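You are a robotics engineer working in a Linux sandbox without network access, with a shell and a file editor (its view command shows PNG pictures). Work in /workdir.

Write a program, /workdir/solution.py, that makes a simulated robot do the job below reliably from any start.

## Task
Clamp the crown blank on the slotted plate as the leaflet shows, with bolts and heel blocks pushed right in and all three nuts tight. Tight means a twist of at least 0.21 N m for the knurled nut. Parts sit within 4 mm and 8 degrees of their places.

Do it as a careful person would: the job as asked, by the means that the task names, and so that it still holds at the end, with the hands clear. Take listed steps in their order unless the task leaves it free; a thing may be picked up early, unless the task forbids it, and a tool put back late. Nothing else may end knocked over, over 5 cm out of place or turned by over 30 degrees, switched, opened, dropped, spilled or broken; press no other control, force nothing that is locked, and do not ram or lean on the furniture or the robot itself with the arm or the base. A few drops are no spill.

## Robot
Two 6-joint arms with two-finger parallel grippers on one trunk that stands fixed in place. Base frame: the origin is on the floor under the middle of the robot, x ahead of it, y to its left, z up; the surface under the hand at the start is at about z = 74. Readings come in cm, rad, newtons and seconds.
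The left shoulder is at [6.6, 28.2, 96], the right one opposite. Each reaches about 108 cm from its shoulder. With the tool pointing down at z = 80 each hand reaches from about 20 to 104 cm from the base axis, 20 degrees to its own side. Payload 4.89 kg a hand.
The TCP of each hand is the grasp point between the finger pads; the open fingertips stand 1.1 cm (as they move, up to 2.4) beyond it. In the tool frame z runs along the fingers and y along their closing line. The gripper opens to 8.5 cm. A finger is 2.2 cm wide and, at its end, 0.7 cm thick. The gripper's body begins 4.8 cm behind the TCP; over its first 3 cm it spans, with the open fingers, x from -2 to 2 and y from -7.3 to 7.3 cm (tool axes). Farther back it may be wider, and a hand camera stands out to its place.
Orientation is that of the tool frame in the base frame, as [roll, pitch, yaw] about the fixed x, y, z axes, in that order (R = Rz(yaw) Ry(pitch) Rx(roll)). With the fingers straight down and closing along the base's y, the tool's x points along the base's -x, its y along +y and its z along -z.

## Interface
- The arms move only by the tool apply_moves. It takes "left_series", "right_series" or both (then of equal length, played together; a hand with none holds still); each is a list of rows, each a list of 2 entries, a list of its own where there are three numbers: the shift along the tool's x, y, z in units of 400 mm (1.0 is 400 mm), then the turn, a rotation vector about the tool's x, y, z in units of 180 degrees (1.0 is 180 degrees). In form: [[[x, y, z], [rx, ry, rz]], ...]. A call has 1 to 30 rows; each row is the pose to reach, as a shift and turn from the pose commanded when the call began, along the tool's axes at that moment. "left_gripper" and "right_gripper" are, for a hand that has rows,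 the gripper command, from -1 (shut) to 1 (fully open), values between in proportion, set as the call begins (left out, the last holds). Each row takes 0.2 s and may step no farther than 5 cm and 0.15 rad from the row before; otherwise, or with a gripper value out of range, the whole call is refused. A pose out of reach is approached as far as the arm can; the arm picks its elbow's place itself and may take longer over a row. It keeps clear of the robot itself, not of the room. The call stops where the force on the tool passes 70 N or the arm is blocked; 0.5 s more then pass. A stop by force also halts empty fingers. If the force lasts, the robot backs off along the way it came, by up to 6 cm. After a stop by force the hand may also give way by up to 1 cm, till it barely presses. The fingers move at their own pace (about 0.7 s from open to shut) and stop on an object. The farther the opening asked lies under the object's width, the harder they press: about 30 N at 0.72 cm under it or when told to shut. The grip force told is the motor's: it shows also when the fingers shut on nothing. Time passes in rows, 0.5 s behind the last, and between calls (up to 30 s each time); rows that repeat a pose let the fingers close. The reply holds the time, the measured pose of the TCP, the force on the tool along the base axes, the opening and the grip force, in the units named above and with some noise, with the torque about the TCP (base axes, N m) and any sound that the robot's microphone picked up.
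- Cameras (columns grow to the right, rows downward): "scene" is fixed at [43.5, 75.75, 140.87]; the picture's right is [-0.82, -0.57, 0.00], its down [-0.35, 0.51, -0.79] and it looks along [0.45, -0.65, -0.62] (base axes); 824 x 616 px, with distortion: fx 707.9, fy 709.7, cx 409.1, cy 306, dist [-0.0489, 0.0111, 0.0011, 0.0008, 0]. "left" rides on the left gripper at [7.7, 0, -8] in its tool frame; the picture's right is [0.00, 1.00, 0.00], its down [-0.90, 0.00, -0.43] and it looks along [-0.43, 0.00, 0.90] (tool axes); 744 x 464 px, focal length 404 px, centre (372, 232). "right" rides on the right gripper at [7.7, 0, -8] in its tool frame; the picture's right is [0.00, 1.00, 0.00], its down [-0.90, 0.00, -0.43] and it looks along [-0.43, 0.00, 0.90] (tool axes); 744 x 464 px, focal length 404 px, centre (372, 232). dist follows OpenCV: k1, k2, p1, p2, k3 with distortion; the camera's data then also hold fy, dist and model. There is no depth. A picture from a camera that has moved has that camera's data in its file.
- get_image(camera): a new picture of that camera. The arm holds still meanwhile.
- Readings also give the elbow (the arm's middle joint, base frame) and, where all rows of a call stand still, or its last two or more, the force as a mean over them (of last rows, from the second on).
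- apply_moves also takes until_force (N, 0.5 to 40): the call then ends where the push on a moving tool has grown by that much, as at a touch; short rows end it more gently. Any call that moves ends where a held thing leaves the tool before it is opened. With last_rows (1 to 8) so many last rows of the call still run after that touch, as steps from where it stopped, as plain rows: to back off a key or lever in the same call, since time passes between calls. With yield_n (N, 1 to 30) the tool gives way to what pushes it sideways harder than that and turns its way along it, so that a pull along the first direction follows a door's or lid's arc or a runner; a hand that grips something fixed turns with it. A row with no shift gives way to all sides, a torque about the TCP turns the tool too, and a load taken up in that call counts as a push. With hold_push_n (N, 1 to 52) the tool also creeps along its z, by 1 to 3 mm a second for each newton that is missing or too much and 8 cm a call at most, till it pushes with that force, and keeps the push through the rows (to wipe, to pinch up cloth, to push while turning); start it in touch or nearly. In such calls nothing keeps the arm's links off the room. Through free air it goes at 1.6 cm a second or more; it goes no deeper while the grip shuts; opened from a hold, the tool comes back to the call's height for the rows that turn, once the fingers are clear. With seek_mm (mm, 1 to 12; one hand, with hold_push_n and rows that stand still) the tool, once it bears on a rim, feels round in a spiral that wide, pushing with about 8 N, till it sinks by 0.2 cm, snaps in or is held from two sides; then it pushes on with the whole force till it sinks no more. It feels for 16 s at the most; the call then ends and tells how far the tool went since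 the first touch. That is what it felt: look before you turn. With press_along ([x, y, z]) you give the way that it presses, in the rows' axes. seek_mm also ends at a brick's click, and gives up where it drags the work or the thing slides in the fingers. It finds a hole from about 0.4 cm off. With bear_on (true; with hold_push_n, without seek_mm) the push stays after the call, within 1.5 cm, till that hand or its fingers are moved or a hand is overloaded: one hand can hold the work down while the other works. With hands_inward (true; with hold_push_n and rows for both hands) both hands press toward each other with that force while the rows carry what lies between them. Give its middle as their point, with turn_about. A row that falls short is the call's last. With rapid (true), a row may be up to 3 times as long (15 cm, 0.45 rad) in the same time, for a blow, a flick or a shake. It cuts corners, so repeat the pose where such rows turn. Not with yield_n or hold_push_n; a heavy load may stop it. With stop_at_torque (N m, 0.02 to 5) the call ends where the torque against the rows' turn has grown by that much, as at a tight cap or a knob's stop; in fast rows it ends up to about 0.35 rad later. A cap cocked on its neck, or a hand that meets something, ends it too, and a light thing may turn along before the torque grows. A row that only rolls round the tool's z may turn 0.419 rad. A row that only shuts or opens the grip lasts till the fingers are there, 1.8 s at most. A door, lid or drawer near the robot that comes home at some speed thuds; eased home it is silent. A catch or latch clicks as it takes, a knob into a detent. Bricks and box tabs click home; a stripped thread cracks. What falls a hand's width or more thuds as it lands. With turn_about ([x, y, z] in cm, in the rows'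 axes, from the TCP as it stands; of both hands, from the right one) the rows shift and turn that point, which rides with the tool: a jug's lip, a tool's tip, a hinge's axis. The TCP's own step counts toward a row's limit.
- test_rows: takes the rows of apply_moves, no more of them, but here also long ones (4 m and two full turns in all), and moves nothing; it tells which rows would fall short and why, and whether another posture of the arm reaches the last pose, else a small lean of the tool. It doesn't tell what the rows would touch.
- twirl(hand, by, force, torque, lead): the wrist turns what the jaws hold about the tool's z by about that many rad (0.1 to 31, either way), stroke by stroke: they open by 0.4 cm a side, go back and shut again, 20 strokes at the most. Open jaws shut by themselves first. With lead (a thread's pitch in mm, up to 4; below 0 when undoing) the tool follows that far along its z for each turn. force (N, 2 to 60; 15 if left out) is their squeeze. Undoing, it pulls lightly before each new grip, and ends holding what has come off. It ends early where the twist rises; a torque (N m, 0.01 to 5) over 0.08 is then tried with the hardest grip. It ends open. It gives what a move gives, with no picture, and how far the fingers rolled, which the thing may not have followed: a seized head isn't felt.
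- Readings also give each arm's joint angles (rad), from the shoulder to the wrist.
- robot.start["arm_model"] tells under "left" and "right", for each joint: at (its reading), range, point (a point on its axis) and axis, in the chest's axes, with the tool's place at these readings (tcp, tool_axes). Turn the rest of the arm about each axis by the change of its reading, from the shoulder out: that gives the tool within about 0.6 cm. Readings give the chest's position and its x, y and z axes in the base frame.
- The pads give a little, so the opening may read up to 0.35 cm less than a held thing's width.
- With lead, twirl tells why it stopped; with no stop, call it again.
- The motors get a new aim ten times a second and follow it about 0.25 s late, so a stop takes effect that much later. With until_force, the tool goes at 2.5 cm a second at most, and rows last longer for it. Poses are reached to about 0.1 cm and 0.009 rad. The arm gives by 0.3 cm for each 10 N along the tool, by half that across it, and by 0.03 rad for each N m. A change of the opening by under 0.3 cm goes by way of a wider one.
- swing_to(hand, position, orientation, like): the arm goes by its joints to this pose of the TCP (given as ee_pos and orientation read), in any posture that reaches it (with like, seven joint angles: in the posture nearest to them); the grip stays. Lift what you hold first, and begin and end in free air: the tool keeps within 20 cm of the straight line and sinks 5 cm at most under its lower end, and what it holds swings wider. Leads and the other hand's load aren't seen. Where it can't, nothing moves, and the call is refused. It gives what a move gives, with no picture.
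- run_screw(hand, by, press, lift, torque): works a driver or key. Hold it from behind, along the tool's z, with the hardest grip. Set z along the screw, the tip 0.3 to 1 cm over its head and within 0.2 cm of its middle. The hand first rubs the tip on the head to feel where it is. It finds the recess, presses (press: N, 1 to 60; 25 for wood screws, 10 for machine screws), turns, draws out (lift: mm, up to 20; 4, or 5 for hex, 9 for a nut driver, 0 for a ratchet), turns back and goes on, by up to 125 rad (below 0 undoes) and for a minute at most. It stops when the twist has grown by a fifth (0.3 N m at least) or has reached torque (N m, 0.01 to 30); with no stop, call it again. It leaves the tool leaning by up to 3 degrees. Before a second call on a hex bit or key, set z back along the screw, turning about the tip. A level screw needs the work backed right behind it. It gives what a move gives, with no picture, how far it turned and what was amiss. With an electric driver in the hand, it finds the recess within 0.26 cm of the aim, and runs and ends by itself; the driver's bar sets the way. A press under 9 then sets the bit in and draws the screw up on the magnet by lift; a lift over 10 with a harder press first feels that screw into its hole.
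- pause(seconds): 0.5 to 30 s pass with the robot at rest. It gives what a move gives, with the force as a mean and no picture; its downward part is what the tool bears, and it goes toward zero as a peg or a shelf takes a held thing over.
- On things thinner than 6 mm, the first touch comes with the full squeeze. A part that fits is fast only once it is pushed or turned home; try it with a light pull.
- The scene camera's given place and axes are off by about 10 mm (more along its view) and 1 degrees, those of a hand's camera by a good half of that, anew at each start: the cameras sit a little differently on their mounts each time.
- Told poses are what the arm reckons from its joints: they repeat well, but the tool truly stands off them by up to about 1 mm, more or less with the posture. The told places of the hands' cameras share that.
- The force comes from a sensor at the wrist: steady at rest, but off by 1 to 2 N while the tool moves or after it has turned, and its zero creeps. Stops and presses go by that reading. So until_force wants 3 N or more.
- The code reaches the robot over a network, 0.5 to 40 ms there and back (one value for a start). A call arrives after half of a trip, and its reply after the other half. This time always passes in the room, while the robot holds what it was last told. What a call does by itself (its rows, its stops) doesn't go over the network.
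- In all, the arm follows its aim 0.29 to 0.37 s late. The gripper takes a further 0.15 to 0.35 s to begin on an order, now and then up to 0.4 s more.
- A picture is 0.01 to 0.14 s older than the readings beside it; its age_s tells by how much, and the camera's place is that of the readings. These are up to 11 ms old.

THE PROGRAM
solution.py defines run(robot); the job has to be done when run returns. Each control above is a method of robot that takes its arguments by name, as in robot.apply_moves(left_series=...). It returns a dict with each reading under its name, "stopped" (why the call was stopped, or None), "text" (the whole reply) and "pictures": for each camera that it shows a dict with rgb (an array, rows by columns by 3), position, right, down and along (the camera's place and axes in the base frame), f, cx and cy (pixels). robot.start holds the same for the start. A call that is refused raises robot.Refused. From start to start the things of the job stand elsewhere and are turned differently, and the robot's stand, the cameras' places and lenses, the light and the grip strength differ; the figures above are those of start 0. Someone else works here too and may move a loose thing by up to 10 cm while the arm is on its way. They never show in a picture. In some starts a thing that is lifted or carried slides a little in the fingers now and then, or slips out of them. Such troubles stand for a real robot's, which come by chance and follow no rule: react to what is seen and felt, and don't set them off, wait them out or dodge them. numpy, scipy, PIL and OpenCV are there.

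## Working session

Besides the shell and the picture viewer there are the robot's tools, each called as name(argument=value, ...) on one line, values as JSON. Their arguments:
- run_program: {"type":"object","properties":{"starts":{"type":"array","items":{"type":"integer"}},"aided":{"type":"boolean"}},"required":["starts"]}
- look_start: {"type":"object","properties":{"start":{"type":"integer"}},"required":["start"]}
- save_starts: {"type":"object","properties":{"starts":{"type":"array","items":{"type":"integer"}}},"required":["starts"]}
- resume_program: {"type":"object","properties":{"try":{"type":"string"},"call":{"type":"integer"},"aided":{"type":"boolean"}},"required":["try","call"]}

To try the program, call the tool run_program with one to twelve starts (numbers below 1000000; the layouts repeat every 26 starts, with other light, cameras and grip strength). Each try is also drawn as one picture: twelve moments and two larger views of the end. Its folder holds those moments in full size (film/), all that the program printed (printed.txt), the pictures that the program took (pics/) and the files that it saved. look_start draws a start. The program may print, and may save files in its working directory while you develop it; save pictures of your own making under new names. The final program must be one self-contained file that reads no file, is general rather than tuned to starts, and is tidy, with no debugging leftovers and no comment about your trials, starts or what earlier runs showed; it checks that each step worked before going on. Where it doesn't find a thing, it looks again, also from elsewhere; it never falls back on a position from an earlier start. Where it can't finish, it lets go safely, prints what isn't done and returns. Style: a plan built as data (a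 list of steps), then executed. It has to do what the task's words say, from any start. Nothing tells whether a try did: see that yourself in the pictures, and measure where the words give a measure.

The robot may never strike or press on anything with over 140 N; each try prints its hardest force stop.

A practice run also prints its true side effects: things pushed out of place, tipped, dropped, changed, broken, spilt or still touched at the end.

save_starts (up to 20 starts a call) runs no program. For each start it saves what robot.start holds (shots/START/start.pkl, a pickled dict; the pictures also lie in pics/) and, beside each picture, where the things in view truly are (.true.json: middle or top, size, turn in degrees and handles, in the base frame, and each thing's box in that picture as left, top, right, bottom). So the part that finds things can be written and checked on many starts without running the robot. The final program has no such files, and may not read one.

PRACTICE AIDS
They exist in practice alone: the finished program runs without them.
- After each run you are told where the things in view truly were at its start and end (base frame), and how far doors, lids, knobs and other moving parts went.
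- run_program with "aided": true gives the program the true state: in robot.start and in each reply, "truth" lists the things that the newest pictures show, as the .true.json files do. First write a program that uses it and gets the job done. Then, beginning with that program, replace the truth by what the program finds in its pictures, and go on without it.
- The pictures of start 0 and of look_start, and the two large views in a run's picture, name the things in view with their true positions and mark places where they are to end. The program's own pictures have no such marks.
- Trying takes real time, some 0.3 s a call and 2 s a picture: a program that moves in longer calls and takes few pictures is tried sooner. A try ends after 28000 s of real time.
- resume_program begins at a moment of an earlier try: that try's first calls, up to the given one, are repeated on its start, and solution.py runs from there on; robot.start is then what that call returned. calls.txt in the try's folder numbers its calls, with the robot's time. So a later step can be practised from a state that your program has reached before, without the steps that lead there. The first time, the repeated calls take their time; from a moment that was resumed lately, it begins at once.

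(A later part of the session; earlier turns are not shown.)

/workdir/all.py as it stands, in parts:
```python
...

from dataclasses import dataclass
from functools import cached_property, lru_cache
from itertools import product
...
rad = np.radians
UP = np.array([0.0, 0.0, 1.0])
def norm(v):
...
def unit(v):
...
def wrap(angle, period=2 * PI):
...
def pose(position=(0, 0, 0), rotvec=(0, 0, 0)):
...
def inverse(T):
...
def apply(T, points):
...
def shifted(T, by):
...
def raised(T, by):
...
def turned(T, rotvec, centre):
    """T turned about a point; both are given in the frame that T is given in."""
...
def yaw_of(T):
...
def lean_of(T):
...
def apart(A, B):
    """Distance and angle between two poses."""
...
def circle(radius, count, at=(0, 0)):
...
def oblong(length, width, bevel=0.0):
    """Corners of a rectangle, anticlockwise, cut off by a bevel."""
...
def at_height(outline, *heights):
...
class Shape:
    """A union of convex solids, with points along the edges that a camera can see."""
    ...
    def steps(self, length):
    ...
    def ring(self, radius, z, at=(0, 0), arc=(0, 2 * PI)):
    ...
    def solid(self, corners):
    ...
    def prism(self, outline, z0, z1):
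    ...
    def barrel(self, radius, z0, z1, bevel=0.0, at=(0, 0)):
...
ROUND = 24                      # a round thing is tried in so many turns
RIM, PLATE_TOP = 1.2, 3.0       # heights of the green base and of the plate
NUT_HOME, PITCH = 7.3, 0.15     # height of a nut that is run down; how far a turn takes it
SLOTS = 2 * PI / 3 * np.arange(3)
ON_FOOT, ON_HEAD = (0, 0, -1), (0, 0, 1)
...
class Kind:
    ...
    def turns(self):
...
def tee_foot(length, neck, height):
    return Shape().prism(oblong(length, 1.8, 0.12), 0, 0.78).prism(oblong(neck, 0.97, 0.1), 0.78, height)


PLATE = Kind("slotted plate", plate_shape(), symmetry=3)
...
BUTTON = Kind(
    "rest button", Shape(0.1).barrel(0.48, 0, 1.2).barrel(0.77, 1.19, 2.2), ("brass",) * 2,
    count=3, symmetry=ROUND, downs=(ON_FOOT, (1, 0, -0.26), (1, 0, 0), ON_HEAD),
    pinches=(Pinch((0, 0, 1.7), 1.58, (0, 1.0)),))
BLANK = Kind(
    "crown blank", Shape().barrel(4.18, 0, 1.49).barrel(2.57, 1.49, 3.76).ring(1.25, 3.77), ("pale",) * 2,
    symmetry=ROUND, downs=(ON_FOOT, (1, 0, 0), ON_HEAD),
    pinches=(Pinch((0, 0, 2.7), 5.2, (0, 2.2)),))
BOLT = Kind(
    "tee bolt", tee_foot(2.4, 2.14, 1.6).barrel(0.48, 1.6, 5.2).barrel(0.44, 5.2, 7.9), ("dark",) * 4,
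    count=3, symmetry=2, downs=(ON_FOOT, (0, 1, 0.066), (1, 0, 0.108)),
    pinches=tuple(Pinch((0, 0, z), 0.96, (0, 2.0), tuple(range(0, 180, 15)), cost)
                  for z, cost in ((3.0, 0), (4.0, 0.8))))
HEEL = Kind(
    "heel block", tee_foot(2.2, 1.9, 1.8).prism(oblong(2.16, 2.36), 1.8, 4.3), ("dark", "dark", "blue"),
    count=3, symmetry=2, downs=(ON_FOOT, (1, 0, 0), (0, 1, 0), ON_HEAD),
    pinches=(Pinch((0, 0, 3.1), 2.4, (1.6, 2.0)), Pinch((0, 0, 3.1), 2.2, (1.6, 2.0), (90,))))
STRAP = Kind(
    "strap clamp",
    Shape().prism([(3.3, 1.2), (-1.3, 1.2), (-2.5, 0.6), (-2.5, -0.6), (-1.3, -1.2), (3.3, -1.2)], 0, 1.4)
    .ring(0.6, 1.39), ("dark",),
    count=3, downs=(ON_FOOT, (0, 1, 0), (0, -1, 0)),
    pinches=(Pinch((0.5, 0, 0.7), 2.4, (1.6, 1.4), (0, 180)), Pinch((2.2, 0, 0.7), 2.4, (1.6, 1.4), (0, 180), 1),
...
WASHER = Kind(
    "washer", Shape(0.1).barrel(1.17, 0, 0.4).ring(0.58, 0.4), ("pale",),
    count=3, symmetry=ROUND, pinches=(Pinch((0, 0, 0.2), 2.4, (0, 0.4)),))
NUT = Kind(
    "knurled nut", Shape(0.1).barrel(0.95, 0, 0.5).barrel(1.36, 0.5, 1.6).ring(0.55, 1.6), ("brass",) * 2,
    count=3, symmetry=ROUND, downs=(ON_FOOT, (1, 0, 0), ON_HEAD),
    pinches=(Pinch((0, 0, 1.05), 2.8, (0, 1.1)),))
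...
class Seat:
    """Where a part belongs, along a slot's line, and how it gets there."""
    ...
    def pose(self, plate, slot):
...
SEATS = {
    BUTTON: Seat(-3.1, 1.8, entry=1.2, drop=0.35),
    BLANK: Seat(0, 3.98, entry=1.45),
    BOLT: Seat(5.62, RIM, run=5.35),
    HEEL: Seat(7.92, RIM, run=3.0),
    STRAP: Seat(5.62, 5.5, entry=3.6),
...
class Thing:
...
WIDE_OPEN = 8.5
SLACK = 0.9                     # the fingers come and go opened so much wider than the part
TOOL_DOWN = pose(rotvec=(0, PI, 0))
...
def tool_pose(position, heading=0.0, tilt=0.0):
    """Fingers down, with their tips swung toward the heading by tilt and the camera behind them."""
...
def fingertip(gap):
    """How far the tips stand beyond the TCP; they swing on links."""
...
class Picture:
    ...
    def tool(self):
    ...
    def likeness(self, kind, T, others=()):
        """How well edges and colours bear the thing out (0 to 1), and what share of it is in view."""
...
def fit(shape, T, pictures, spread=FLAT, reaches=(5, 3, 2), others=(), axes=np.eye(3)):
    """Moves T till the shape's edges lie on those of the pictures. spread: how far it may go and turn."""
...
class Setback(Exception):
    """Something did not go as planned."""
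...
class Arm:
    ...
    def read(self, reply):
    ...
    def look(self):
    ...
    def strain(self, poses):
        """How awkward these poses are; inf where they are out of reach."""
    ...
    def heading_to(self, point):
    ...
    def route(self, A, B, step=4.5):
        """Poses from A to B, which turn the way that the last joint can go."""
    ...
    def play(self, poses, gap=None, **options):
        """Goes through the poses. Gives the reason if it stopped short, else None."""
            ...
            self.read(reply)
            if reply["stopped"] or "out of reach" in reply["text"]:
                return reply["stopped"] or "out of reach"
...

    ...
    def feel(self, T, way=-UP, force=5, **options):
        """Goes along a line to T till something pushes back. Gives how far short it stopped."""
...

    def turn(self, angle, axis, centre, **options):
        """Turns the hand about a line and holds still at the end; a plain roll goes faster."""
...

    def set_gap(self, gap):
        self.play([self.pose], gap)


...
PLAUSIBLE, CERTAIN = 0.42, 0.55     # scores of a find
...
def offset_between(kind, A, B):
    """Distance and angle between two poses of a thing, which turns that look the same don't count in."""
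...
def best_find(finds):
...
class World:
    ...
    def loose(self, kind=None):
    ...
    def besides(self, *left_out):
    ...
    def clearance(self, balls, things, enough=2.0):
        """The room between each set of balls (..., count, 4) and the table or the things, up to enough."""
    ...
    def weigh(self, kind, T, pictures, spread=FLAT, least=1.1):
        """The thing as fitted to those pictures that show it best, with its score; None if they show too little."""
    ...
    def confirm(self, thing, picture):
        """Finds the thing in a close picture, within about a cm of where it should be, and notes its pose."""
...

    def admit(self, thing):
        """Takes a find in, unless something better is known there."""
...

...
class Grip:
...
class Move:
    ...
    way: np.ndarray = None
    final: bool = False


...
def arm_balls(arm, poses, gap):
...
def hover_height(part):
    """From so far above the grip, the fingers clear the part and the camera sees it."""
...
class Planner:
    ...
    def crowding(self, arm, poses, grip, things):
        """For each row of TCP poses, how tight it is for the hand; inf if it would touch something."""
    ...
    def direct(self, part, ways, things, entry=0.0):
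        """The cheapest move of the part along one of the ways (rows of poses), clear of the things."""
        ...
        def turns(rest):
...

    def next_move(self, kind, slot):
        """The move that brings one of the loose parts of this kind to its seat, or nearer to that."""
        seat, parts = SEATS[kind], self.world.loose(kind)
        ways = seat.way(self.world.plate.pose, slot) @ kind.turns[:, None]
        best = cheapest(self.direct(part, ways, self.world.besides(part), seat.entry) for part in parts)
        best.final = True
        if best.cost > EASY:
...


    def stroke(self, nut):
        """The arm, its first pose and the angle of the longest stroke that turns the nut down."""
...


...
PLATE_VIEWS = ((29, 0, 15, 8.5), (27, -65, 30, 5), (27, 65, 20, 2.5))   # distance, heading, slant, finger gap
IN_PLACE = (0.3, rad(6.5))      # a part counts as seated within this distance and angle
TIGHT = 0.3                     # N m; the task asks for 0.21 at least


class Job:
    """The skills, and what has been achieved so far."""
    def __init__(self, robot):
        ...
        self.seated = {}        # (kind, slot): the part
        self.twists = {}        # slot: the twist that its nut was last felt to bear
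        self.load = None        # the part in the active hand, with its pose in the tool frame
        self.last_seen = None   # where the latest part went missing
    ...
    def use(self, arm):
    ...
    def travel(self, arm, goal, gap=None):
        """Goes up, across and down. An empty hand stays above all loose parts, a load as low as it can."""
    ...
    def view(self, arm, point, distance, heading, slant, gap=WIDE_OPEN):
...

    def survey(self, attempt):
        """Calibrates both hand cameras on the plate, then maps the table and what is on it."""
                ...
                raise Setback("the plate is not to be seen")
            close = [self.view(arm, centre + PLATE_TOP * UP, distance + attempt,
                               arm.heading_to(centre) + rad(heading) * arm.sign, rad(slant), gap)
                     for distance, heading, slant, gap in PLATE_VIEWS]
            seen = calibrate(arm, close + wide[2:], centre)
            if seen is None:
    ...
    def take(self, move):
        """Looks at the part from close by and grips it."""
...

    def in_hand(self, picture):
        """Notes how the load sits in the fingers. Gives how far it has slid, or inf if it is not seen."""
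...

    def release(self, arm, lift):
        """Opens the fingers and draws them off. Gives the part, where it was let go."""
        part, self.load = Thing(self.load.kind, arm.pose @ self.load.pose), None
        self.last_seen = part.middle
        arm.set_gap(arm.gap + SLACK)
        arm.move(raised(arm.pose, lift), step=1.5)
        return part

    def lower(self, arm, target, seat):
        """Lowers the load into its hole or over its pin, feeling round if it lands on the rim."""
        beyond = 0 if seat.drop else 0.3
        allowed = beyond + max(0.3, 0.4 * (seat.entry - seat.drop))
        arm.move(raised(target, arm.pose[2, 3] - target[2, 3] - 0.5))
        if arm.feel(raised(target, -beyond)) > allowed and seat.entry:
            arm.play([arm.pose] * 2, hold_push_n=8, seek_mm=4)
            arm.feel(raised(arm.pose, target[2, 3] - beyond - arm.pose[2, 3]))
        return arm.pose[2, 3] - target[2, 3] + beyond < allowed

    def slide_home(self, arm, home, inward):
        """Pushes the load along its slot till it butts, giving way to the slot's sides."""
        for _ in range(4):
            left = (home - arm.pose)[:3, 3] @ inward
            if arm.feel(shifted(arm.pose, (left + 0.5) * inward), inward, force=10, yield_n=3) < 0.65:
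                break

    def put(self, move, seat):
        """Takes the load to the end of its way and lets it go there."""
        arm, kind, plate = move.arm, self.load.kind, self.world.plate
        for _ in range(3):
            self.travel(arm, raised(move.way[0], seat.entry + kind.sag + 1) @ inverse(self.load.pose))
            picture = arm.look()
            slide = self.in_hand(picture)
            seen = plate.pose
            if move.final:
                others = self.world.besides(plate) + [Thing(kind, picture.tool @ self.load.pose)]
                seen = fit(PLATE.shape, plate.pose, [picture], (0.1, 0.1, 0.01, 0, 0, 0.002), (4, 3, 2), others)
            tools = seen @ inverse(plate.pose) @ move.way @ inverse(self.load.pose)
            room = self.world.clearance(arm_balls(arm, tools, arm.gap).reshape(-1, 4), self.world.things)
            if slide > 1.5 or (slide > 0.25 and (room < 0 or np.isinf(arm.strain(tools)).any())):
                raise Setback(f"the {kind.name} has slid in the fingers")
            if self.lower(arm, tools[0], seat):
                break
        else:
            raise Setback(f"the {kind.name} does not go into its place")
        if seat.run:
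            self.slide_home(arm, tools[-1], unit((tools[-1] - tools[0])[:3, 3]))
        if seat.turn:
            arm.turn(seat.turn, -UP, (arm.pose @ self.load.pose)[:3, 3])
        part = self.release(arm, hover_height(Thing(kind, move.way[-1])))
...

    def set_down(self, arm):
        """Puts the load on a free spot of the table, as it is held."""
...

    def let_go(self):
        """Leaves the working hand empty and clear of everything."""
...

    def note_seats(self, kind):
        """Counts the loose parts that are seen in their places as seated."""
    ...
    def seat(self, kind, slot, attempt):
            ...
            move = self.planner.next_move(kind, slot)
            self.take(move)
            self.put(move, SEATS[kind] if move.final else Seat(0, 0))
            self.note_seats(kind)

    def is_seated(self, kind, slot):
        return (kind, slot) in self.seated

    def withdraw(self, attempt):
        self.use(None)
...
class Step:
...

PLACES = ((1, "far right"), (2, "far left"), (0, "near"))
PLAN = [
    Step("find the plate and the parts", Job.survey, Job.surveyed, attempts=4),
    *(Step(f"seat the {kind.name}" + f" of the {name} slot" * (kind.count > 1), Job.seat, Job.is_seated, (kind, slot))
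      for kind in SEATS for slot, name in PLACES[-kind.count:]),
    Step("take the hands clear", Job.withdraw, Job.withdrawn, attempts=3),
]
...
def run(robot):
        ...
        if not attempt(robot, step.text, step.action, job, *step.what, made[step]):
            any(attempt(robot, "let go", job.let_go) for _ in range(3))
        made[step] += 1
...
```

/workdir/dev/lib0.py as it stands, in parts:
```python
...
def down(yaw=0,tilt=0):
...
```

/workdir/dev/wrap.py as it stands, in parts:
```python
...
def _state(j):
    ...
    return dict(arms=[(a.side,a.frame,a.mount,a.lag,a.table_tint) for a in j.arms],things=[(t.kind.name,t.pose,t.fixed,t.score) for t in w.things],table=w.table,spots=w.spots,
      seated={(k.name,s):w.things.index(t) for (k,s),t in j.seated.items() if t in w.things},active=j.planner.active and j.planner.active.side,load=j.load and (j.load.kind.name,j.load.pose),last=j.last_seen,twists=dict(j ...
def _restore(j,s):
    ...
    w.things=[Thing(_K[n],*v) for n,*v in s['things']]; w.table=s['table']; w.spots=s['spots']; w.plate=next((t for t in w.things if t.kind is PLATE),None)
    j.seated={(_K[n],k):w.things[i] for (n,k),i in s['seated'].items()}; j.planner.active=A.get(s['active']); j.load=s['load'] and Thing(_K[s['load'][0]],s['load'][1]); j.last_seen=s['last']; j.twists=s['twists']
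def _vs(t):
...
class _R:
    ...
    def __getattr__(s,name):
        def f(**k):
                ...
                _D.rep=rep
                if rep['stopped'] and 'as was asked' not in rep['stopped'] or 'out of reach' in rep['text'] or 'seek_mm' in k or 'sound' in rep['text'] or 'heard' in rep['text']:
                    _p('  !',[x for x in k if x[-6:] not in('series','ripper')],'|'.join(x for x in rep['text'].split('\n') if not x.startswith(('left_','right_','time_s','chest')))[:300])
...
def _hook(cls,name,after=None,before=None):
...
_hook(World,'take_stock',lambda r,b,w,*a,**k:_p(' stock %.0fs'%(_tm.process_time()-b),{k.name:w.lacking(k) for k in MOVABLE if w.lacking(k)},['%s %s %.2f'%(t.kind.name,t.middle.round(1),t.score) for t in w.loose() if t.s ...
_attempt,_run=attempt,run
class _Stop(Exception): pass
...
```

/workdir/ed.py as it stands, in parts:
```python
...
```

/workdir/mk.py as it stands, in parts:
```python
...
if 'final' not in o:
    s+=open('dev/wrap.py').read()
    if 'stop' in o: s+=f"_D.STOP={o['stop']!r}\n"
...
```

```bash
cd /workdir && python3 - <<'E'
from ed import sub
sub('c','''Shape(0.1).barrel(0.48, 0, 1.2).barrel(0.77, 1.19, 2.2), ("brass",) * 2,
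    count=3, symmetry=ROUND, downs=(ON_FOOT, (1, 0, -0.26), (1, 0, 0), ON_HEAD),''',
'''Shape(0.1).solid(at_height(circle(0.38, 8), 0, 1)).barrel(0.5, 0.1, 1.2).barrel(0.8, 1.19, 2.19, 0.08),
    ("brass",) * 3, count=3, symmetry=ROUND, downs=(ON_FOOT, (1, 0, -0.27), (1, 0, 0), ON_HEAD),''',
'barrel(4.18, 0, 1.49).barrel(2.57, 1.49, 3.76).ring(1.25, 3.77)','barrel(4.18, 0, 1.53).barrel(2.59, 1.53, 3.72).ring(1.21, 3.73)',
'''prism(oblong(length, 1.8, 0.12), 0, 0.78).prism(oblong(neck, 0.97, 0.1), 0.78, height)''','''prism(oblong(length, 1.81, 0.15), 0, 0.73).prism(oblong(neck, 1.0, 0.13), 0.73, height)''',
'tee_foot(2.4, 2.14, 1.6)','tee_foot(2.4, 2.1, 1.6)',
'barrel(1.17, 0, 0.4).ring(0.58, 0.4)','barrel(1.18, 0, 0.41).ring(0.59, 0.41)',
'barrel(1.36, 0.5, 1.6).ring(0.55, 1.6)','barrel(1.34, 0.5, 1.62).ring(0.55, 1.62)',
'''NUT_HOME, PITCH = 7.3, 0.15     # height of a nut that is run down; how far a turn takes it''','''NUT_HOME = 7.3                  # height of a nut that is run down''')
sub('e',('    def turn(self','    def set_gap'),'''    def turn(self, angle, centre, step=0.4, **options):
        """Turns the hand clockwise about an upright line; only a plain roll can take long steps."""
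        axis, centre, step = ((self.pose[:3, 2], self.pose[:3, 3], step) if self.pose[2, 2] < -0.999
                              else (-UP, centre, min(step, 0.14)))
        count = int(abs(angle) / step) + 1
        return self.play([turned(self.pose, angle * k / count * axis, centre) for k in range(1, count + 1)], **options)

''','''            if reply["stopped"] or "out''','''            if "left the tool" in (reply["stopped"] or ""):
                raise Setback("the part slipped out of the fingers")
            if reply["stopped"] or "out''')
sub('g','''    final: bool = False
''','''    final: bool = False         # the way ends at the part's seat
    captive: bool = False       # the part is already in its slot and can't be lifted
''','''        seat, parts = SEATS[kind], self.world.loose(kind)
''','''        seat, parts = SEATS[kind], self.world.loose(kind)
        for move in filter(None, map(self.along_its_slot, parts)):
            return move
''','''    def next_move(self''','''    def along_its_slot(self, part):
        """The move that pushes the part home, if it is caught in a slot."""
        seat, plate = SEATS[part.kind], self.world.plate.pose
        for slot in range(3 if seat.run else 0):
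            along, *off = apply(inverse(seat.pose(plate, slot)), part.pose[:3, 3])
            if -0.5 < along < seat.run - 0.3 and norm(off) < 0.6 and lean_of(part.pose) < 0.3:
                ways = replace(seat, run=max(along, 0.1)).way(plate, slot) @ part.kind.turns[:, None]
                way = min(ways, key=lambda way: apart(way[0], part.pose)[1])
                move = self.direct(replace(part, pose=way[0]), ways, self.world.besides(part))
                if move.part:
                    return replace(move, part=part, start=part.pose @ inverse(way[0]) @ move.way[0], final=True, captive=True)
        return None

    def next_move(self''',
('    def stroke(self',None),'''    def stroke(self, nut, longest):
        """The arm, its first pose and the angle of a stroke that turns the nut down."""
        best, grip = (-np.inf, None, None, 0), Grip(None, NUT.pinches[0].width, 0)
        tips = np.r_[nut.middle[:2], self.world.table + NUT_HOME + 0.5]
        for arm, tilt in product(self.arms, rad([0, 7, 12, 17, 22])):
            poses = np.array([tool_pose(tips, arm.heading_to(tips) + turn, tilt) @ pose(-fingertip(grip.width) * UP)
                              for turn in np.arange(2.4, -2.41, -0.1)])
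            costs = arm.strain(poses) + arm.strain(raised(poses, 4))
            able = np.isfinite(costs + self.crowding(arm, poses, grip, self.world.besides(nut)))
            for first, end in np.flatnonzero(np.diff(np.r_[0, able, 0])).reshape(-1, 2):
                room = 0.1 * (end - 1 - first)
                angle = min(room, longest, 2.6 if tilt else room)
                merit = angle - 4 * tilt + 0.3 * (arm is self.active)
                if room > 0.5 and merit > best[0]:
                    best = merit, arm, poses[first + int(5 * (room - angle))], angle
        if best[1] is None:
            raise Setback("no hand can turn the nut")
        return best[1:]

''')
sub('a','from dataclasses import dataclass\n','from dataclasses import dataclass, replace\n')
sub('f','''    def admit(self''','''    def plate_drift(self, pictures, load=()):
        """The small move from where the plate is on the map to where these pictures show it."""
        others = self.besides(self.plate) + list(load)
        seen = fit(PLATE.shape, self.plate.pose, pictures, (0.1, 0.1, 0.01, 0, 0, 0.002), (4, 3, 2), others)
        return seen @ inverse(self.plate.pose)

    def admit(self''')
sub('h','''TIGHT = 0.3                     # N m; the task asks for 0.21 at least
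''','''FREE_RUN = 31.5                 # so far a nut turns freely, less a margin
''','''        self.twists = {}        # slot: the twist that its nut was last felt to bear
''','''        self.turned = dict.fromkeys(range(3), 0.0)      # slot: how far its nut has been run down
        self.twists = dict.fromkeys(range(3), 0.0)      # slot: the twist that its nut was felt to bear
        self.faults = None      # what the last inspection found
''',
('    def in_hand(self','    def release'),'''    def lift(self, arm):
        """Lifts the load off gently, and leaves it if something holds it."""
        start = arm.pose
        if arm.feel(raised(start, 1.2), UP, force=20) > 0.5:
            arm.move(start)
            self.release(arm, 0)
            raise Setback("the part does not come off freely")

    def in_hand(self, picture):
        """Notes how the load sits in the fingers. Gives how far it has slid, or inf if it is not seen."""
        kind, due = self.load.kind, Thing(self.load.kind, picture.tool @ self.load.pose)
        closing = unit(picture.tool[:3, 1] * (1, 1, 0))
        axes, spin = np.c_[np.cross(closing, UP), closing, UP], 0.1 * (kind is BOLT and lean_of(due.pose) < 0.3)

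        def find(slide, give, tip):
            seen = Thing(kind, fit(kind.shape, raised(due.pose, -slide), [picture], (0.1, 0.02, give, 0, tip, spin),
                                   (8, 5, 3, 2), axes=axes))
            aside = norm((seen.middle - due.middle)[:2])
            return replace(seen, score=picture.likeness(kind, seen.pose)[0] - min(1.5 * aside ** 2, 0.15) + 0.08 * (not tip))

        best = best_find([find(0, 0.03, 0)] + [find(slide, 0.2, 0.1) for slide in np.arange(0, kind.sag, 0.3)])
        if best.score < PLAUSIBLE:
            return np.inf
        self.load.pose = inverse(picture.tool) @ best.pose
        return norm(best.middle - due.middle)

''',
('    def lower(self','    def set_down'),'''    def lower(self, arm, target, seat):
        """Lowers the load into its hole or over its pin, feeling round if it lands on the rim."""
        beyond = 0 if seat.drop else 0.3
        allowed = max(0.3, 0.65 * (seat.entry - seat.drop) if seat.drop else 0.4 * seat.entry)
        arm.move(raised(target, arm.pose[2, 3] - target[2, 3] - 0.5))
        if arm.feel(raised(target, -beyond)) > allowed + beyond and seat.entry:
            arm.play([arm.pose] * 2, hold_push_n=8, seek_mm=3)
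            arm.feel(raised(arm.pose, target[2, 3] - beyond - arm.pose[2, 3]))
        return arm.pose[2, 3] - target[2, 3] < allowed

    def bring(self, move, seat):
        """Carries the load over the start of its way and lowers it there."""
        arm, kind = move.arm, self.load.kind
        for _ in range(3):
            self.travel(arm, raised(move.way[0], seat.entry + kind.sag + 1) @ inverse(self.load.pose))
            picture = arm.look()
            slide = self.in_hand(picture)
            tools = move.way @ inverse(self.load.pose)
            if move.final:
                tools = self.world.plate_drift([picture], [Thing(kind, picture.tool @ self.load.pose)]) @ tools
            room = self.world.clearance(arm_balls(arm, tools, arm.gap).reshape(-1, 4), self.world.things)
            if slide > 1.5 or (slide > 0.25 and (room < 0 or np.isinf(arm.strain(tools)).any())):
                raise Setback(f"the {kind.name} has slid in the fingers")
            if self.lower(arm, tools[0], seat):
                return
        raise Setback(f"the {kind.name} does not go into its place")

    def slide_home(self, arm, way):
        """Pushes the load along its slot till it butts, giving way to the slot's sides."""
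        inward = unit((way[-1] - way[0])[:3, 3])
        for force in (10, 14, 18):
            left = (way[-1] - arm.pose @ self.load.pose)[:3, 3] @ inward
            if arm.feel(shifted(arm.pose, (left + 0.5) * inward), inward, force, yield_n=3) < 0.68:
                return

    def leave(self, move, seat):
        """Takes the load to the end of its way, lets go and looks whether it stays there."""
        arm, kind = move.arm, self.load.kind
        if move.captive:
            aligned = move.way[0] @ inverse(self.load.pose)
            arm.play(arm.route(arm.pose, raised(aligned, (arm.pose - aligned)[2, 3]), 0.1), until_force=8)
        if seat.run:
            self.slide_home(arm, move.way)
        if seat.turn:
            arm.turn(seat.turn, (arm.pose @ self.load.pose)[:3, 3])
        part = Thing(kind, raised(move.way[-1], -seat.drop))
        self.release(arm, hover_height(part))
        arm.set_gap(min(arm.gap + 2, WIDE_OPEN))
        picture = arm.look()
        if not self.world.confirm(part, picture):
            raise Setback(f"the {kind.name} is not where it was put")
        self.world.things.append(part)
        if move.final:
            part.pose = inverse(self.world.plate_drift([picture])) @ part.pose

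''',
('    def release(self','    def lower'),'''    def release(self, arm, lift):
        """Opens the fingers and draws them off."""
        self.last_seen, self.load = apply(arm.pose, self.load.middle), None
        arm.set_gap(arm.gap + SLACK)
        arm.move(raised(arm.pose, lift), step=1.5)

''',
('    def let_go(self','    def note_seats'),'''    def let_go(self, attempt):
        """Leaves the working hand empty and clear; a load that can't be carried off is put down where it is."""
        arm = self.planner.active or self.arms[0]
        arm.play([arm.pose] * 3)
        if self.load and arm.gap > 0.3 and not attempt:
            self.set_down(arm)
        elif self.load:
            if arm.gap > 0.3:
                arm.feel(raised(arm.pose, self.world.table + 2.6 - arm.pose[2, 3]))
            self.release(arm, 0)
        elif arm.squeeze > 1.5:
            arm.set_gap(arm.gap + SLACK)
        arm.move(raised(arm.pose, max(0, self.world.table + 13 - arm.pose[2, 3])), step=1.5)

''',
('''            self.take(move)
''','''    def is_seated'''),'''            seat = SEATS[kind] if move.final else Seat(0, 0)
            self.take(move)
            if not move.captive:
                self.lift(move.arm)
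                self.bring(move, seat)
            self.leave(move, seat)
            self.note_seats(kind)

''',
'''    def withdraw(self''','''    # ---- turning the nuts

    def strokes(self, slot, longest, count):
        """Sets the open fingers round the nut anew for each stroke. Yields the arm, the nut's middle and the angle."""
        nut = self.seated[NUT, slot]
        nut.pose = SEATS[NUT].pose(self.world.plate.pose, slot) @ pose((-0.06, 0, 0))
        arm, first, angle = self.planner.stroke(nut, longest)
        self.use(arm)
        self.travel(arm, raised(first, 4), NUT.pinches[0].width + SLACK)
        drift = self.world.plate_drift([arm.look()])
        first, middle = drift @ first, apply(drift, nut.middle)
        if arm.feel(first) > 0.3:
            raise Setback("the fingers met something on their way to the nut")
        for _ in range(count):
            yield arm, middle, angle
            arm.turn(wrap(yaw_of(arm.pose) - yaw_of(first) + angle / 2) - angle / 2, middle)
            arm.move(first)
        raise Setback("the nut keeps on turning")

    def run_down(self, slot, attempt):
        """Spins the nut most of the way down, with a grip so light that it would slip on a stop."""
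        for arm, middle, angle in self.strokes(slot, 4.6, 70):
            angle = min(angle, FREE_RUN + 0.1 - self.turned[slot])
            arm.play([arm.pose] * 6, NUT.pinches[0].width - 0.4)
            arm.turn(angle, middle)
            arm.set_gap(NUT.pinches[0].width + SLACK)
            self.turned[slot] += angle
            if self.is_down(slot):
                return

    def is_down(self, slot):
        return self.turned[slot] >= FREE_RUN

    def tighten(self, slot, twist, attempt):
        """Turns the nut slowly till it bears the twist. The sensor's drift over each stroke is taken off."""
        asked = twist
        for arm, middle, angle in self.strokes(slot, 1.35 - 2.7 * twist, 12):
            before = arm.torque[2]
            arm.set_gap(0)
            stopped = arm.turn(angle, middle, angle / 10, stop_at_torque=float(asked))
            arm.set_gap(NUT.pinches[0].width + SLACK)
            if "torque" in (stopped or ""):
                self.twists[slot] = asked - (arm.torque[2] - before)
                asked = min(asked + (twist - self.twists[slot]) / 2, twist + 0.1)
            if self.is_tight(slot, twist):
                return

    def is_tight(self, slot, twist):
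        return self.twists[slot] > twist - 0.04

    # ---- finishing

    def inspect(self, attempt):
        """Looks the clamp over from three sides."""
        world, arm = self.world, self.planner.active
        pictures = self.plate_views(arm, world.plate.middle + 3 * UP, attempt - 3)
        plate, self.faults = world.plate_drift(pictures) @ world.plate.pose, []
        for slot in range(3):
            self.seated[NUT, slot].pose = replace(SEATS[NUT], height=NUT_HOME).pose(plate, slot)
        for (kind, slot), part in self.seated.items():
            if kind in (BLANK, HEEL, STRAP, NUT):
                due, part.fixed = part.pose if kind is NUT else SEATS[kind].pose(plate, slot), False
                seen, part.fixed = world.weigh(kind, due, pictures, least=0.3), True
                if not (seen and seen.score > 0.35 and np.less(offset_between(kind, due, seen.pose), (0.4, rad(8))).all()):
                    self.faults.append(kind.name)
        if self.faults:
            raise Setback("out of place: " + ", ".join(self.faults))

    def passed(self):
        return self.faults == []

    def withdraw(self''',
'''    def survey(self''','''    def plate_views(self, arm, point, farther):
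        return [self.view(arm, point, distance + farther, arm.heading_to(point) + rad(heading) * arm.sign, rad(slant), gap)
                for distance, heading, slant, gap in PLATE_VIEWS]

    def survey(self''',
('''            close = [self.view''','''            seen = calibrate'''),'''            close = self.plate_views(arm, centre + PLATE_TOP * UP, attempt)
''')
sub('i','''    Step("take the hands''','''    *(Step(f"run the {name} nut down", Job.run_down, Job.is_down, (slot,), 4) for slot, name in ROUNDS[0]),
    *(Step(f"tighten the {name} nut to {twist} N m", Job.tighten, Job.is_tight, (slot, twist), 4)
      for twist, order in zip(TWISTS, ROUNDS[1:]) for slot, name in order),
    Step("look the clamp over", Job.inspect, Job.passed, attempts=2),
    Step("take the hands''','''PLACES = ((1, "far right"), (2, "far left"), (0, "near"))
''','''NEAR, RIGHT, LEFT = enumerate(("near", "right", "left"))
ROUNDS = [(RIGHT, NEAR, LEFT), (LEFT, NEAR, RIGHT)] * 2
TWISTS = (0.12, 0.24, 0.32)     # N m; the nuts are drawn up in turn, so that the blank stays level
''','PLACES[-kind.count:]','(RIGHT, LEFT, NEAR)[-kind.count:]','''any(attempt(robot, "let go", job.let_go) for _ in range(3))''','''any(attempt(robot, "let go", job.let_go, k) for k in range(3))''')
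sub('dev/wrap.py','''twists=dict(j.twists))''','''twists=dict(j.twists),turned=dict(j.turned))''','''j.twists=s['twists']''','''j.twists.update(s['twists']); j.turned.update(s.get('turned',{}))''',
"""'as was asked' not in rep['stopped']""","""'asked' not in rep['stopped']""",
"""or 'sound' in rep['text'] or 'heard' in rep['text']:""","""or any(x and not x.startswith(('left','right','time_s','chest','stop')) for x in rep['text'].split('\\n')):""",
'''_attempt,_run=''','''def _tn(r,b,a,angle,*x,**k):
    if angle>0: _p('stroke',a.side[0],angle,'done',-wrap(yaw_of(a.pose)-b[0]+angle/2)+angle/2,k.get('stop_at_torque',''),'hit' if r else '','tw',a.torque[2]-b[1],'sq',a.squeeze,'F',a.force,'tilt %.0f'%np.degrees(lean_of(a.pose@TOOL_DOWN)))
_hook(Arm,'turn',_tn,lambda a,*x,**k:(yaw_of(a.pose),a.torque[2]))
_hook(Job,'tighten',lambda r,b,j,slot,*a:_p('twist',slot,j.twists[slot]))
_hook(World,'weigh',lambda r,b,w,k,T,*a,**kw:_p('twist seen',k.name,r and (r.score.round(2),(r.pose-T)[:3,3],np.degrees(offset_between(k,T,r.pose)[1]).round(1))) if _sys._getframe(2).f_code.co_name=='inspect' else 0)
_attempt,_run=''')
E
cat > dev/n3.py <<'E'
def exp(j,R):
    if j.world.plate.pose[0,3]<85: return j.withdraw(0)
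    g=j.strokes(0,1.,20)
    for thr in (.35,.4,.45,.45,.5,.5,.5,.6,.6,.3,.3,.2):
        arm,m,a=next(g); arm.set_gap(0); arm.turn(a,m,.05,stop_at_torque=thr); arm.set_gap(3.7)
    for thr in (.3,.6,1.):
        arm.read(R.twirl(hand=arm.side,by=2.,lead=1.5,torque=thr))
E
python3 mk.py stop="hands clear" exp=n3; python3 -c "import solution"
```

```text
(no output)
```

run_program(starts=[1,2,3,4,6,7,17,22], aided=true)

```text
start 1: the program ran to its end; ended at 1092 s after 565 calls; force stops 0; side effects: none; picture: runs/015_start1/film.png
truly, at the start (base frame, cm): crown blank middle [77.0, -15.7, 75.9], turned -70.0 degrees; rest button middle [94.8, -26.7, 75.1], turned 81.0 degrees; tee bolt middle [96.4, 13.8, 77.9], turned 30.0 degrees; heel block middle [70.3, 15.4, 76.2], turned -6.0 degrees; strap clamp middle [64.0, 19.1, 74.7], turned -86.0 degrees; clamp washer middle [93.3, -9.6, 76.0], turned -77.0 degrees; rest button middle [99.3, -26.3, 75.1], turned 72.0 degrees; tee bolt middle [94.9, 24.9, 77.9], turned 30.0 degrees; heel block middle [73.7, 22.3, 76.2], turned -39.0 degrees; strap clamp middle [68.1, 30.2, 74.7], turned -154.0 degrees; clamp washer middle [94.5, -14.7, 76.0], turned -77.0 degrees; rest button middle [67.1, -34.1, 75.1], turned 53.0 degrees; tee bolt middle [84.7, 30.7, 77.9], turned 16.0 degrees; heel block middle [77.9, 37.6, 76.2], turned 87.0 degrees; strap clamp middle [66.5, 40.1, 74.7], turned -138.0 degrees; clamp washer middle [95.7, -19.7, 76.0], turned -77.0 degrees
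truly, at the end (base frame, cm): crown blank middle [83.0, 4.0, 79.8], turned -70.0 degrees; tee bolt middle [77.4, 4.0, 79.2], turned 178.0 degrees; heel block middle [87.0, -2.9, 77.4], turned -60.0 degrees; strap clamp middle [86.0, -1.3, 80.2], turned -61.0 degrees; clamp washer middle [85.9, 8.9, 81.1], turned -67.0 degrees; tee bolt middle [85.8, 8.9, 79.2], turned 58.0 degrees; heel block middle [87.0, 10.9, 77.4], turned 60.0 degrees; strap clamp middle [86.1, 9.2, 80.2], turned 59.0 degrees; clamp washer middle [77.4, 4.0, 81.1], turned -66.0 degrees; rest button middle [81.5, 6.7, 76.8], turned -33.0 degrees; tee bolt middle [85.8, -0.9, 79.2], turned -63.0 degrees; heel block middle [75.0, 4.0, 77.4], turned 0.0 degrees; strap clamp middle [77.0, 4.0, 80.2], turned 179.0 degrees; clamp washer middle [85.8, -0.9, 81.1], turned -66.0 degrees; knurled nut middle [85.8, 8.8, 82.1], turned -11.0 degrees; knurled nut middle [85.8, -0.8, 82.1], turned 147.0 degrees

start 2: the program ran to its end; ended at 1546 s after 859 calls; force stops 0; side effects: none; picture: runs/015_start2/film.png
truly, at the start (base frame, cm): crown blank middle [77.5, -19.9, 75.9], turned -72.0 degrees; rest button middle [66.0, -8.1, 75.1], turned 5.0 degrees; tee bolt middle [82.2, 19.8, 77.9], turned -32.0 degrees; heel block middle [75.0, 10.3, 76.2], turned 16.0 degrees; strap clamp middle [68.3, 15.2, 74.7], turned -136.0 degrees; clamp washer middle [93.3, -20.1, 76.0], turned -85.0 degrees; rest button middle [99.8, -24.6, 75.1], turned -87.0 degrees; tee bolt middle [91.3, 27.7, 77.9], turned -35.0 degrees; heel block middle [80.8, 13.0, 76.2], turned -30.0 degrees; strap clamp middle [81.0, 27.0, 74.7], turned -6.0 degrees; clamp washer middle [93.8, -25.3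, 76.0], turned -85.0 degrees; rest button middle [69.1, -12.3, 75.1], turned -165.0 degrees; tee bolt middle [78.8, 35.7, 77.9], turned -2.0 degrees; heel block middle [72.7, 30.7, 76.2], turned -29.0 degrees; strap clamp middle [65.6, 33.2, 74.7], turned 30.0 degrees; clamp washer middle [94.2, -30.4, 76.0], turned -85.0 degrees
truly, at the end (base frame, cm): crown blank middle [83.0, -1.0, 79.8], turned -55.0 degrees; rest button middle [81.5, -3.7, 76.8], turned 34.0 degrees; tee bolt middle [85.8, 3.9, 79.2], turned 58.0 degrees; heel block middle [74.9, -1.0, 77.4], turned 179.0 degrees; strap clamp middle [86.0, -6.3, 80.2], turned -60.0 degrees; clamp washer middle [85.9, 3.9, 81.1], turned -63.0 degrees; tee bolt middle [77.4, -1.0, 79.2], turned -3.0 degrees; heel block middle [87.0, -7.9, 77.4], turned -61.0 degrees; strap clamp middle [86.1, 4.2, 80.2], turned 58.0 degrees; clamp washer middle [77.4, -0.9, 81.1], turned -109.0 degrees; tee bolt middle [85.8, -5.9, 79.2], turned -62.0 degrees; heel block middle [87.0, 5.9, 77.4], turned 59.0 degrees; strap clamp middle [76.9, -0.9, 80.2], turned 170.0 degrees; clamp washer middle [85.7, -5.9, 81.1], turned -44.0 degrees; knurled nut middle [77.4, -1.0, 82.1], turned -100.0 degrees; knurled nut middle [85.8, -5.8, 82.1], turned 162.0 degrees

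start 3: the program ran to its end; ended at 1073 s after 550 calls; force stops 0; side effects: none; picture: runs/015_start3/film.png
truly, at the start (base frame, cm): crown blank middle [77.9, -11.9, 75.9], turned -91.0 degrees; rest button middle [95.3, -16.5, 75.1], turned -50.0 degrees; tee bolt middle [90.4, 21.0, 77.9], turned -17.0 degrees; heel block middle [78.4, 19.9, 76.2], turned 12.0 degrees; strap clamp middle [64.5, 19.7, 74.7], turned 151.0 degrees; clamp washer middle [90.6, -11.4, 76.0], turned -92.0 degrees; rest button middle [68.4, -0.7, 75.1], turned 32.0 degrees; tee bolt middle [97.6, 31.6, 77.9], turned -15.0 degrees; heel block middle [76.4, 25.6, 76.2], turned 16.0 degrees; strap clamp middle [82.9, 25.8, 74.7], turned -161.0 degrees; clamp washer middle [90.4, -16.5, 76.0], turned -92.0 degrees; rest button middle [99.4, -18.0, 75.1], turned -13.0 degrees; tee bolt middle [95.9, 38.1, 77.9], turned 6.0 degrees; heel block middle [83.7, 41.5, 76.2], turned -34.0 degrees; strap clamp middle [74.2, 36.0, 74.7], turned 124.0 degrees; clamp washer middle [90.2, -21.7, 76.0], turned -92.0 degrees
truly, at the end (base frame, cm): crown blank middle [83.0, 4.0, 79.8], turned -90.0 degrees; tee bolt middle [85.8, 8.9, 79.2], turned 58.0 degrees; heel block middle [87.0, 10.9, 77.4], turned 59.0 degrees; strap clamp middle [86.0, -1.3, 80.2], turned -61.0 degrees; clamp washer middle [85.8, -0.9, 81.1], turned -75.0 degrees; rest button middle [81.4, 6.7, 76.8], turned 12.0 degrees; tee bolt middle [77.4, 4.0, 79.2], turned -2.0 degrees; heel block middle [87.0, -2.9, 77.4], turned -60.0 degrees; strap clamp middle [86.0, 9.2, 80.2], turned 58.0 degrees; clamp washer middle [85.8, 8.9, 81.1], turned -78.0 degrees; tee bolt middle [85.8, -0.9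, 79.2], turned -63.0 degrees; heel block middle [75.0, 4.0, 77.4], turned -1.0 degrees; strap clamp middle [76.9, 4.1, 80.2], turned 178.0 degrees; clamp washer middle [77.3, 4.0, 81.1], turned -75.0 degrees; knurled nut middle [85.8, -0.8, 82.1], turned -84.0 degrees; knurled nut middle [77.4, 4.0, 82.1], turned 53.0 degrees

start 4: the program ran to its end; ended at 1136 s after 611 calls; force stops 0; side effects: none; picture: runs/015_start4/film.png
truly, at the start (base frame, cm): crown blank middle [76.8, -33.3, 75.9], turned -82.0 degrees; rest button middle [62.3, -24.8, 75.1], turned 164.0 degrees; tee bolt middle [94.6, -2.7, 77.9], turned -30.0 degrees; heel block middle [83.3, 3.6, 76.2], turned 3.0 degrees; strap clamp middle [71.1, 3.5, 74.7], turned -13.0 degrees; clamp washer middle [101.0, -19.9, 76.0], turned -100.0 degrees; rest button middle [62.3, -20.3, 75.1], turned 42.0 degrees; tee bolt middle [83.6, 20.1, 77.9], turned 2.0 degrees; heel block middle [83.5, 13.4, 76.2], turned 33.0 degrees; strap clamp middle [73.9, 10.7, 74.7], turned -148.0 degrees; clamp washer middle [100.1, -25.0, 76.0], turned -100.0 degrees; rest button middle [61.3, -28.9, 75.1], turned 15.0 degrees; tee bolt middle [88.8, 19.7, 77.9], turned -16.0 degrees; heel block middle [71.6, 22.5, 76.2], turned 21.0 degrees; strap clamp middle [65.0, 23.2, 74.7], turned 45.0 degrees; clamp washer middle [99.2, -30.1, 76.0], turned -100.0 degrees
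truly, at the end (base frame, cm): crown blank middle [83.0, -11.0, 79.8], turned -67.0 degrees; tee bolt middle [85.8, -15.9, 79.2], turned -63.0 degrees; heel block middle [87.0, -17.9, 77.4], turned -61.0 degrees; strap clamp middle [86.0, -5.8, 80.2], turned 60.0 degrees; clamp washer middle [77.4, -11.0, 81.1], turned -93.0 degrees; rest button middle [81.4, -13.7, 76.8], turned 73.0 degrees; tee bolt middle [85.8, -6.1, 79.2], turned 58.0 degrees; heel block middle [75.0, -11.0, 77.4], turned -1.0 degrees; strap clamp middle [77.0, -11.0, 80.2], turned 179.0 degrees; clamp washer middle [85.9, -6.1, 81.1], turned -88.0 degrees; tee bolt middle [77.4, -11.0, 79.2], turned -2.0 degrees; heel block middle [87.0, -4.1, 77.4], turned 60.0 degrees; strap clamp middle [86.0, -16.2, 80.2], turned -61.0 degrees; clamp washer middle [85.8, -15.9, 81.1], turned -120.0 degrees; knurled nut middle [77.4, -11.0, 82.1], turned 102.0 degrees; knurled nut middle [85.8, -6.2, 82.1], turned -179.0 degrees

start 6: the program ran to its end; ended at 1385 s after 744 calls; force stops 0; side effects: none; picture: runs/015_start6/film.png
truly, at the start (base frame, cm): crown blank middle [69.0, -14.5, 75.9], turned -126.0 degrees; rest button middle [97.4, -29.8, 75.1], turned 29.0 degrees; tee bolt middle [92.2, 14.4, 77.9], turned -10.0 degrees; heel block middle [67.3, 9.4, 76.2], turned -161.0 degrees; strap clamp middle [71.3, 16.7, 74.7], turned -103.0 degrees; clamp washer middle [91.5, -23.7, 76.0], turned -93.0 degrees; rest button middle [73.6, -41.3, 75.1], turned 114.0 degrees; tee bolt middle [98.3, 22.0, 77.9], turned 21.0 degrees; heel block middle [93.4, 28.3, 76.2], turned 35.0 degrees; strap clamp middle [78.3, 24.8, 74.7], turned -151.0 degrees; clamp washer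 middle [91.2, -28.9, 76.0], turned -93.0 degrees; rest button middle [97.9, -22.5, 75.1], turned -29.0 degrees; tee bolt middle [88.4, 26.5, 77.9], turned 3.0 degrees; heel block middle [84.8, 20.7, 76.2], turned -5.0 degrees; strap clamp middle [69.4, 35.5, 74.7], turned -177.0 degrees; clamp washer middle [91.0, -34.1, 76.0], turned -93.0 degrees
truly, at the end (base frame, cm): crown blank middle [83.0, -1.0, 79.8], turned -125.0 degrees; rest button middle [81.4, -3.7, 76.8], turned 79.0 degrees; tee bolt middle [85.8, -5.8, 79.2], turned -62.0 degrees; heel block middle [87.0, -7.9, 77.4], turned 120.0 degrees; strap clamp middle [86.0, -6.2, 80.2], turned -60.0 degrees; clamp washer middle [85.8, -5.9, 81.1], turned -36.0 degrees; tee bolt middle [77.4, -1.0, 79.2], turned 178.0 degrees; heel block middle [75.0, -1.0, 77.4], turned -1.0 degrees; strap clamp middle [77.0, -1.0, 80.2], turned 178.0 degrees; clamp washer middle [77.4, -0.9, 81.1], turned -81.0 degrees; tee bolt middle [85.8, 3.9, 79.2], turned 58.0 degrees; heel block middle [87.0, 5.9, 77.4], turned 60.0 degrees; strap clamp middle [86.1, 4.2, 80.2], turned 55.0 degrees; clamp washer middle [85.9, 3.8, 81.1], turned -71.0 degrees; knurled nut middle [85.8, 3.8, 82.1], turned -153.0 degrees; knurled nut middle [85.8, -5.8, 82.1], turned 101.0 degrees

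start 7: the program ran to its end; ended at 1079 s after 572 calls; force stops 0; side effects: none; picture: runs/015_start7/film.png
truly, at the start (base frame, cm): crown blank middle [77.8, -19.6, 75.9], turned 109.0 degrees; rest button middle [83.9, -38.3, 75.1], turned -146.0 degrees; tee bolt middle [95.6, 16.5, 77.9], turned 12.0 degrees; heel block middle [93.0, 8.2, 76.2], turned -33.0 degrees; strap clamp middle [69.4, 10.7, 74.7], turned -65.0 degrees; clamp washer middle [92.2, -19.8, 76.0], turned -90.0 degrees; rest button middle [65.2, -13.9, 75.1], turned -178.0 degrees; tee bolt middle [91.3, 22.3, 77.9], turned 12.0 degrees; heel block middle [84.8, 19.8, 76.2], turned 13.0 degrees; strap clamp middle [69.9, 24.0, 74.7], turned -166.0 degrees; clamp washer middle [92.1, -25.0, 76.0], turned -90.0 degrees; rest button middle [99.0, -32.2, 75.1], turned -127.0 degrees; tee bolt middle [90.6, 28.4, 77.9], turned 21.0 degrees; heel block middle [79.3, 23.0, 76.2], turned -34.0 degrees; strap clamp middle [82.7, 31.8, 74.7], turned -134.0 degrees; clamp washer middle [92.1, -30.2, 76.0], turned -90.0 degrees
truly, at the end (base frame, cm): crown blank middle [83.0, -1.0, 79.8], turned 125.0 degrees; rest button middle [81.4, -3.7, 76.8], turned -101.0 degrees; tee bolt middle [77.4, -1.0, 79.2], turned -2.0 degrees; heel block middle [87.0, 5.9, 77.4], turned 59.0 degrees; strap clamp middle [86.0, -6.2, 80.2], turned -61.0 degrees; clamp washer middle [77.4, -0.9, 81.1], turned -82.0 degrees; tee bolt middle [85.8, -5.9, 79.2], turned -63.0 degrees; heel block middle [87.0, -8.0, 77.4], turned -60.0 degrees; strap clamp middle [86.1, 4.2, 80.2], turned 59.0 degrees; clamp washer middle [85.8, 3.9, 81.1], turned -61.0 degrees; tee bolt middle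 [85.8, 3.9, 79.2], turned 58.0 degrees; heel block middle [75.0, -1.0, 77.4], turned 0.0 degrees; strap clamp middle [77.0, -0.9, 80.2], turned 178.0 degrees; clamp washer middle [85.8, -5.9, 81.1], turned -33.0 degrees; knurled nut middle [85.8, -5.8, 82.1], turned -102.0 degrees; knurled nut middle [85.8, 3.8, 82.1], turned -64.0 degrees

start 17: the program ran to its end; ended at 1061 s after 545 calls; force stops 0; side effects: none; picture: runs/015_start17/film.png
truly, at the start (base frame, cm): crown blank middle [76.4, -31.4, 75.9], turned 127.0 degrees; rest button middle [87.7, -48.7, 75.1], turned 46.0 degrees; tee bolt middle [96.6, 9.6, 77.9], turned -6.0 degrees; heel block middle [75.8, 12.0, 76.2], turned -4.0 degrees; strap clamp middle [78.0, 3.9, 74.7], turned -152.0 degrees; clamp washer middle [92.0, -32.3, 76.0], turned -92.0 degrees; rest button middle [96.7, -24.3, 75.1], turned 98.0 degrees; tee bolt middle [94.9, 1.1, 77.9], turned 40.0 degrees; heel block middle [83.0, 15.1, 76.2], turned -37.0 degrees; strap clamp middle [67.5, 11.9, 74.7], turned 150.0 degrees; clamp washer middle [91.8, -37.5, 76.0], turned -92.0 degrees; rest button middle [85.9, -26.8, 75.1], turned 133.0 degrees; tee bolt middle [95.9, 16.5, 77.9], turned 11.0 degrees; heel block middle [75.5, 23.4, 76.2], turned 12.0 degrees; strap clamp middle [68.7, 25.8, 74.7], turned -129.0 degrees; clamp washer middle [91.6, -42.7, 76.0], turned -92.0 degrees
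truly, at the end (base frame, cm): crown blank middle [83.0, -11.0, 79.8], turned 143.0 degrees; tee bolt middle [77.4, -11.0, 79.2], turned -2.0 degrees; heel block middle [87.0, -17.9, 77.4], turned -60.0 degrees; strap clamp middle [86.1, -5.8, 80.2], turned 59.0 degrees; clamp washer middle [85.8, -15.9, 81.1], turned -92.0 degrees; tee bolt middle [85.8, -15.9, 79.2], turned -62.0 degrees; heel block middle [75.0, -11.0, 77.4], turned 0.0 degrees; strap clamp middle [86.0, -16.2, 80.2], turned -60.0 degrees; clamp washer middle [85.9, -6.2, 81.1], turned -64.0 degrees; rest button middle [81.4, -13.7, 76.8], turned -179.0 degrees; tee bolt middle [85.8, -6.1, 79.2], turned 58.0 degrees; heel block middle [87.0, -4.1, 77.4], turned 59.0 degrees; strap clamp middle [77.0, -11.0, 80.2], turned 178.0 degrees; clamp washer middle [77.4, -11.0, 81.1], turned -48.0 degrees; knurled nut middle [77.4, -11.0, 82.1], turned -96.0 degrees; knurled nut middle [85.8, -15.8, 82.1], turned -128.0 degrees

start 22: the program ran to its end; ended at 1108 s after 581 calls; force stops 0; side effects: none; picture: runs/015_start22/film.png
truly, at the start (base frame, cm): crown blank middle [77.1, -21.8, 75.9], turned -86.0 degrees; rest button middle [73.3, -14.7, 75.1], turned -58.0 degrees; tee bolt middle [86.9, 19.5, 77.9], turned -15.0 degrees; heel block middle [72.3, 7.7, 76.2], turned -33.0 degrees; strap clamp middle [64.6, 21.6, 74.7], turned 157.0 degrees; clamp washer middle [91.0, -20.8, 76.0], turned -90.0 degrees; rest button middle [74.4, -7.2, 76.3], turned -109.0 degrees; tee bolt middle [80.5, 13.4, 77.9], turned 0.0 degrees; heel block middle [90.4, 12.0, 76.2], turned -34.0 degrees; strap clamp middle [73.2, 25.7, 74.7], turned -14.0 degrees; clamp washer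 middle [91.0, -26.0, 76.0], turned -90.0 degrees; rest button middle [95.3, -29.3, 75.1], turned -95.0 degrees; tee bolt middle [84.7, 34.0, 77.9], turned 2.0 degrees; heel block middle [94.0, 34.6, 76.2], turned 31.0 degrees; strap clamp middle [70.3, 39.2, 74.7], turned -178.0 degrees; clamp washer middle [91.0, -31.2, 76.0], turned -90.0 degrees
truly, at the end (base frame, cm): crown blank middle [83.0, -1.0, 79.8], turned -71.0 degrees; tee bolt middle [77.4, -1.0, 79.2], turned -2.0 degrees; heel block middle [87.0, -7.9, 77.4], turned -61.0 degrees; strap clamp middle [86.0, -6.2, 80.2], turned -61.0 degrees; clamp washer middle [77.4, -1.0, 81.1], turned -65.0 degrees; rest button middle [81.4, -3.7, 76.8], turned -116.0 degrees; tee bolt middle [85.8, -5.8, 79.2], turned -62.0 degrees; heel block middle [87.0, 5.9, 77.4], turned 59.0 degrees; strap clamp middle [86.1, 4.2, 80.2], turned 57.0 degrees; clamp washer middle [85.9, 3.9, 81.1], turned -62.0 degrees; tee bolt middle [85.8, 3.9, 79.2], turned 58.0 degrees; heel block middle [75.0, -1.0, 77.4], turned -1.0 degrees; strap clamp middle [77.0, -1.0, 80.2], turned 178.0 degrees; clamp washer middle [85.8, -5.9, 81.1], turned -34.0 degrees; knurled nut middle [77.4, -1.0, 82.1], turned -84.0 degrees; knurled nut middle [85.8, -5.8, 82.1], turned -149.0 degrees
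```

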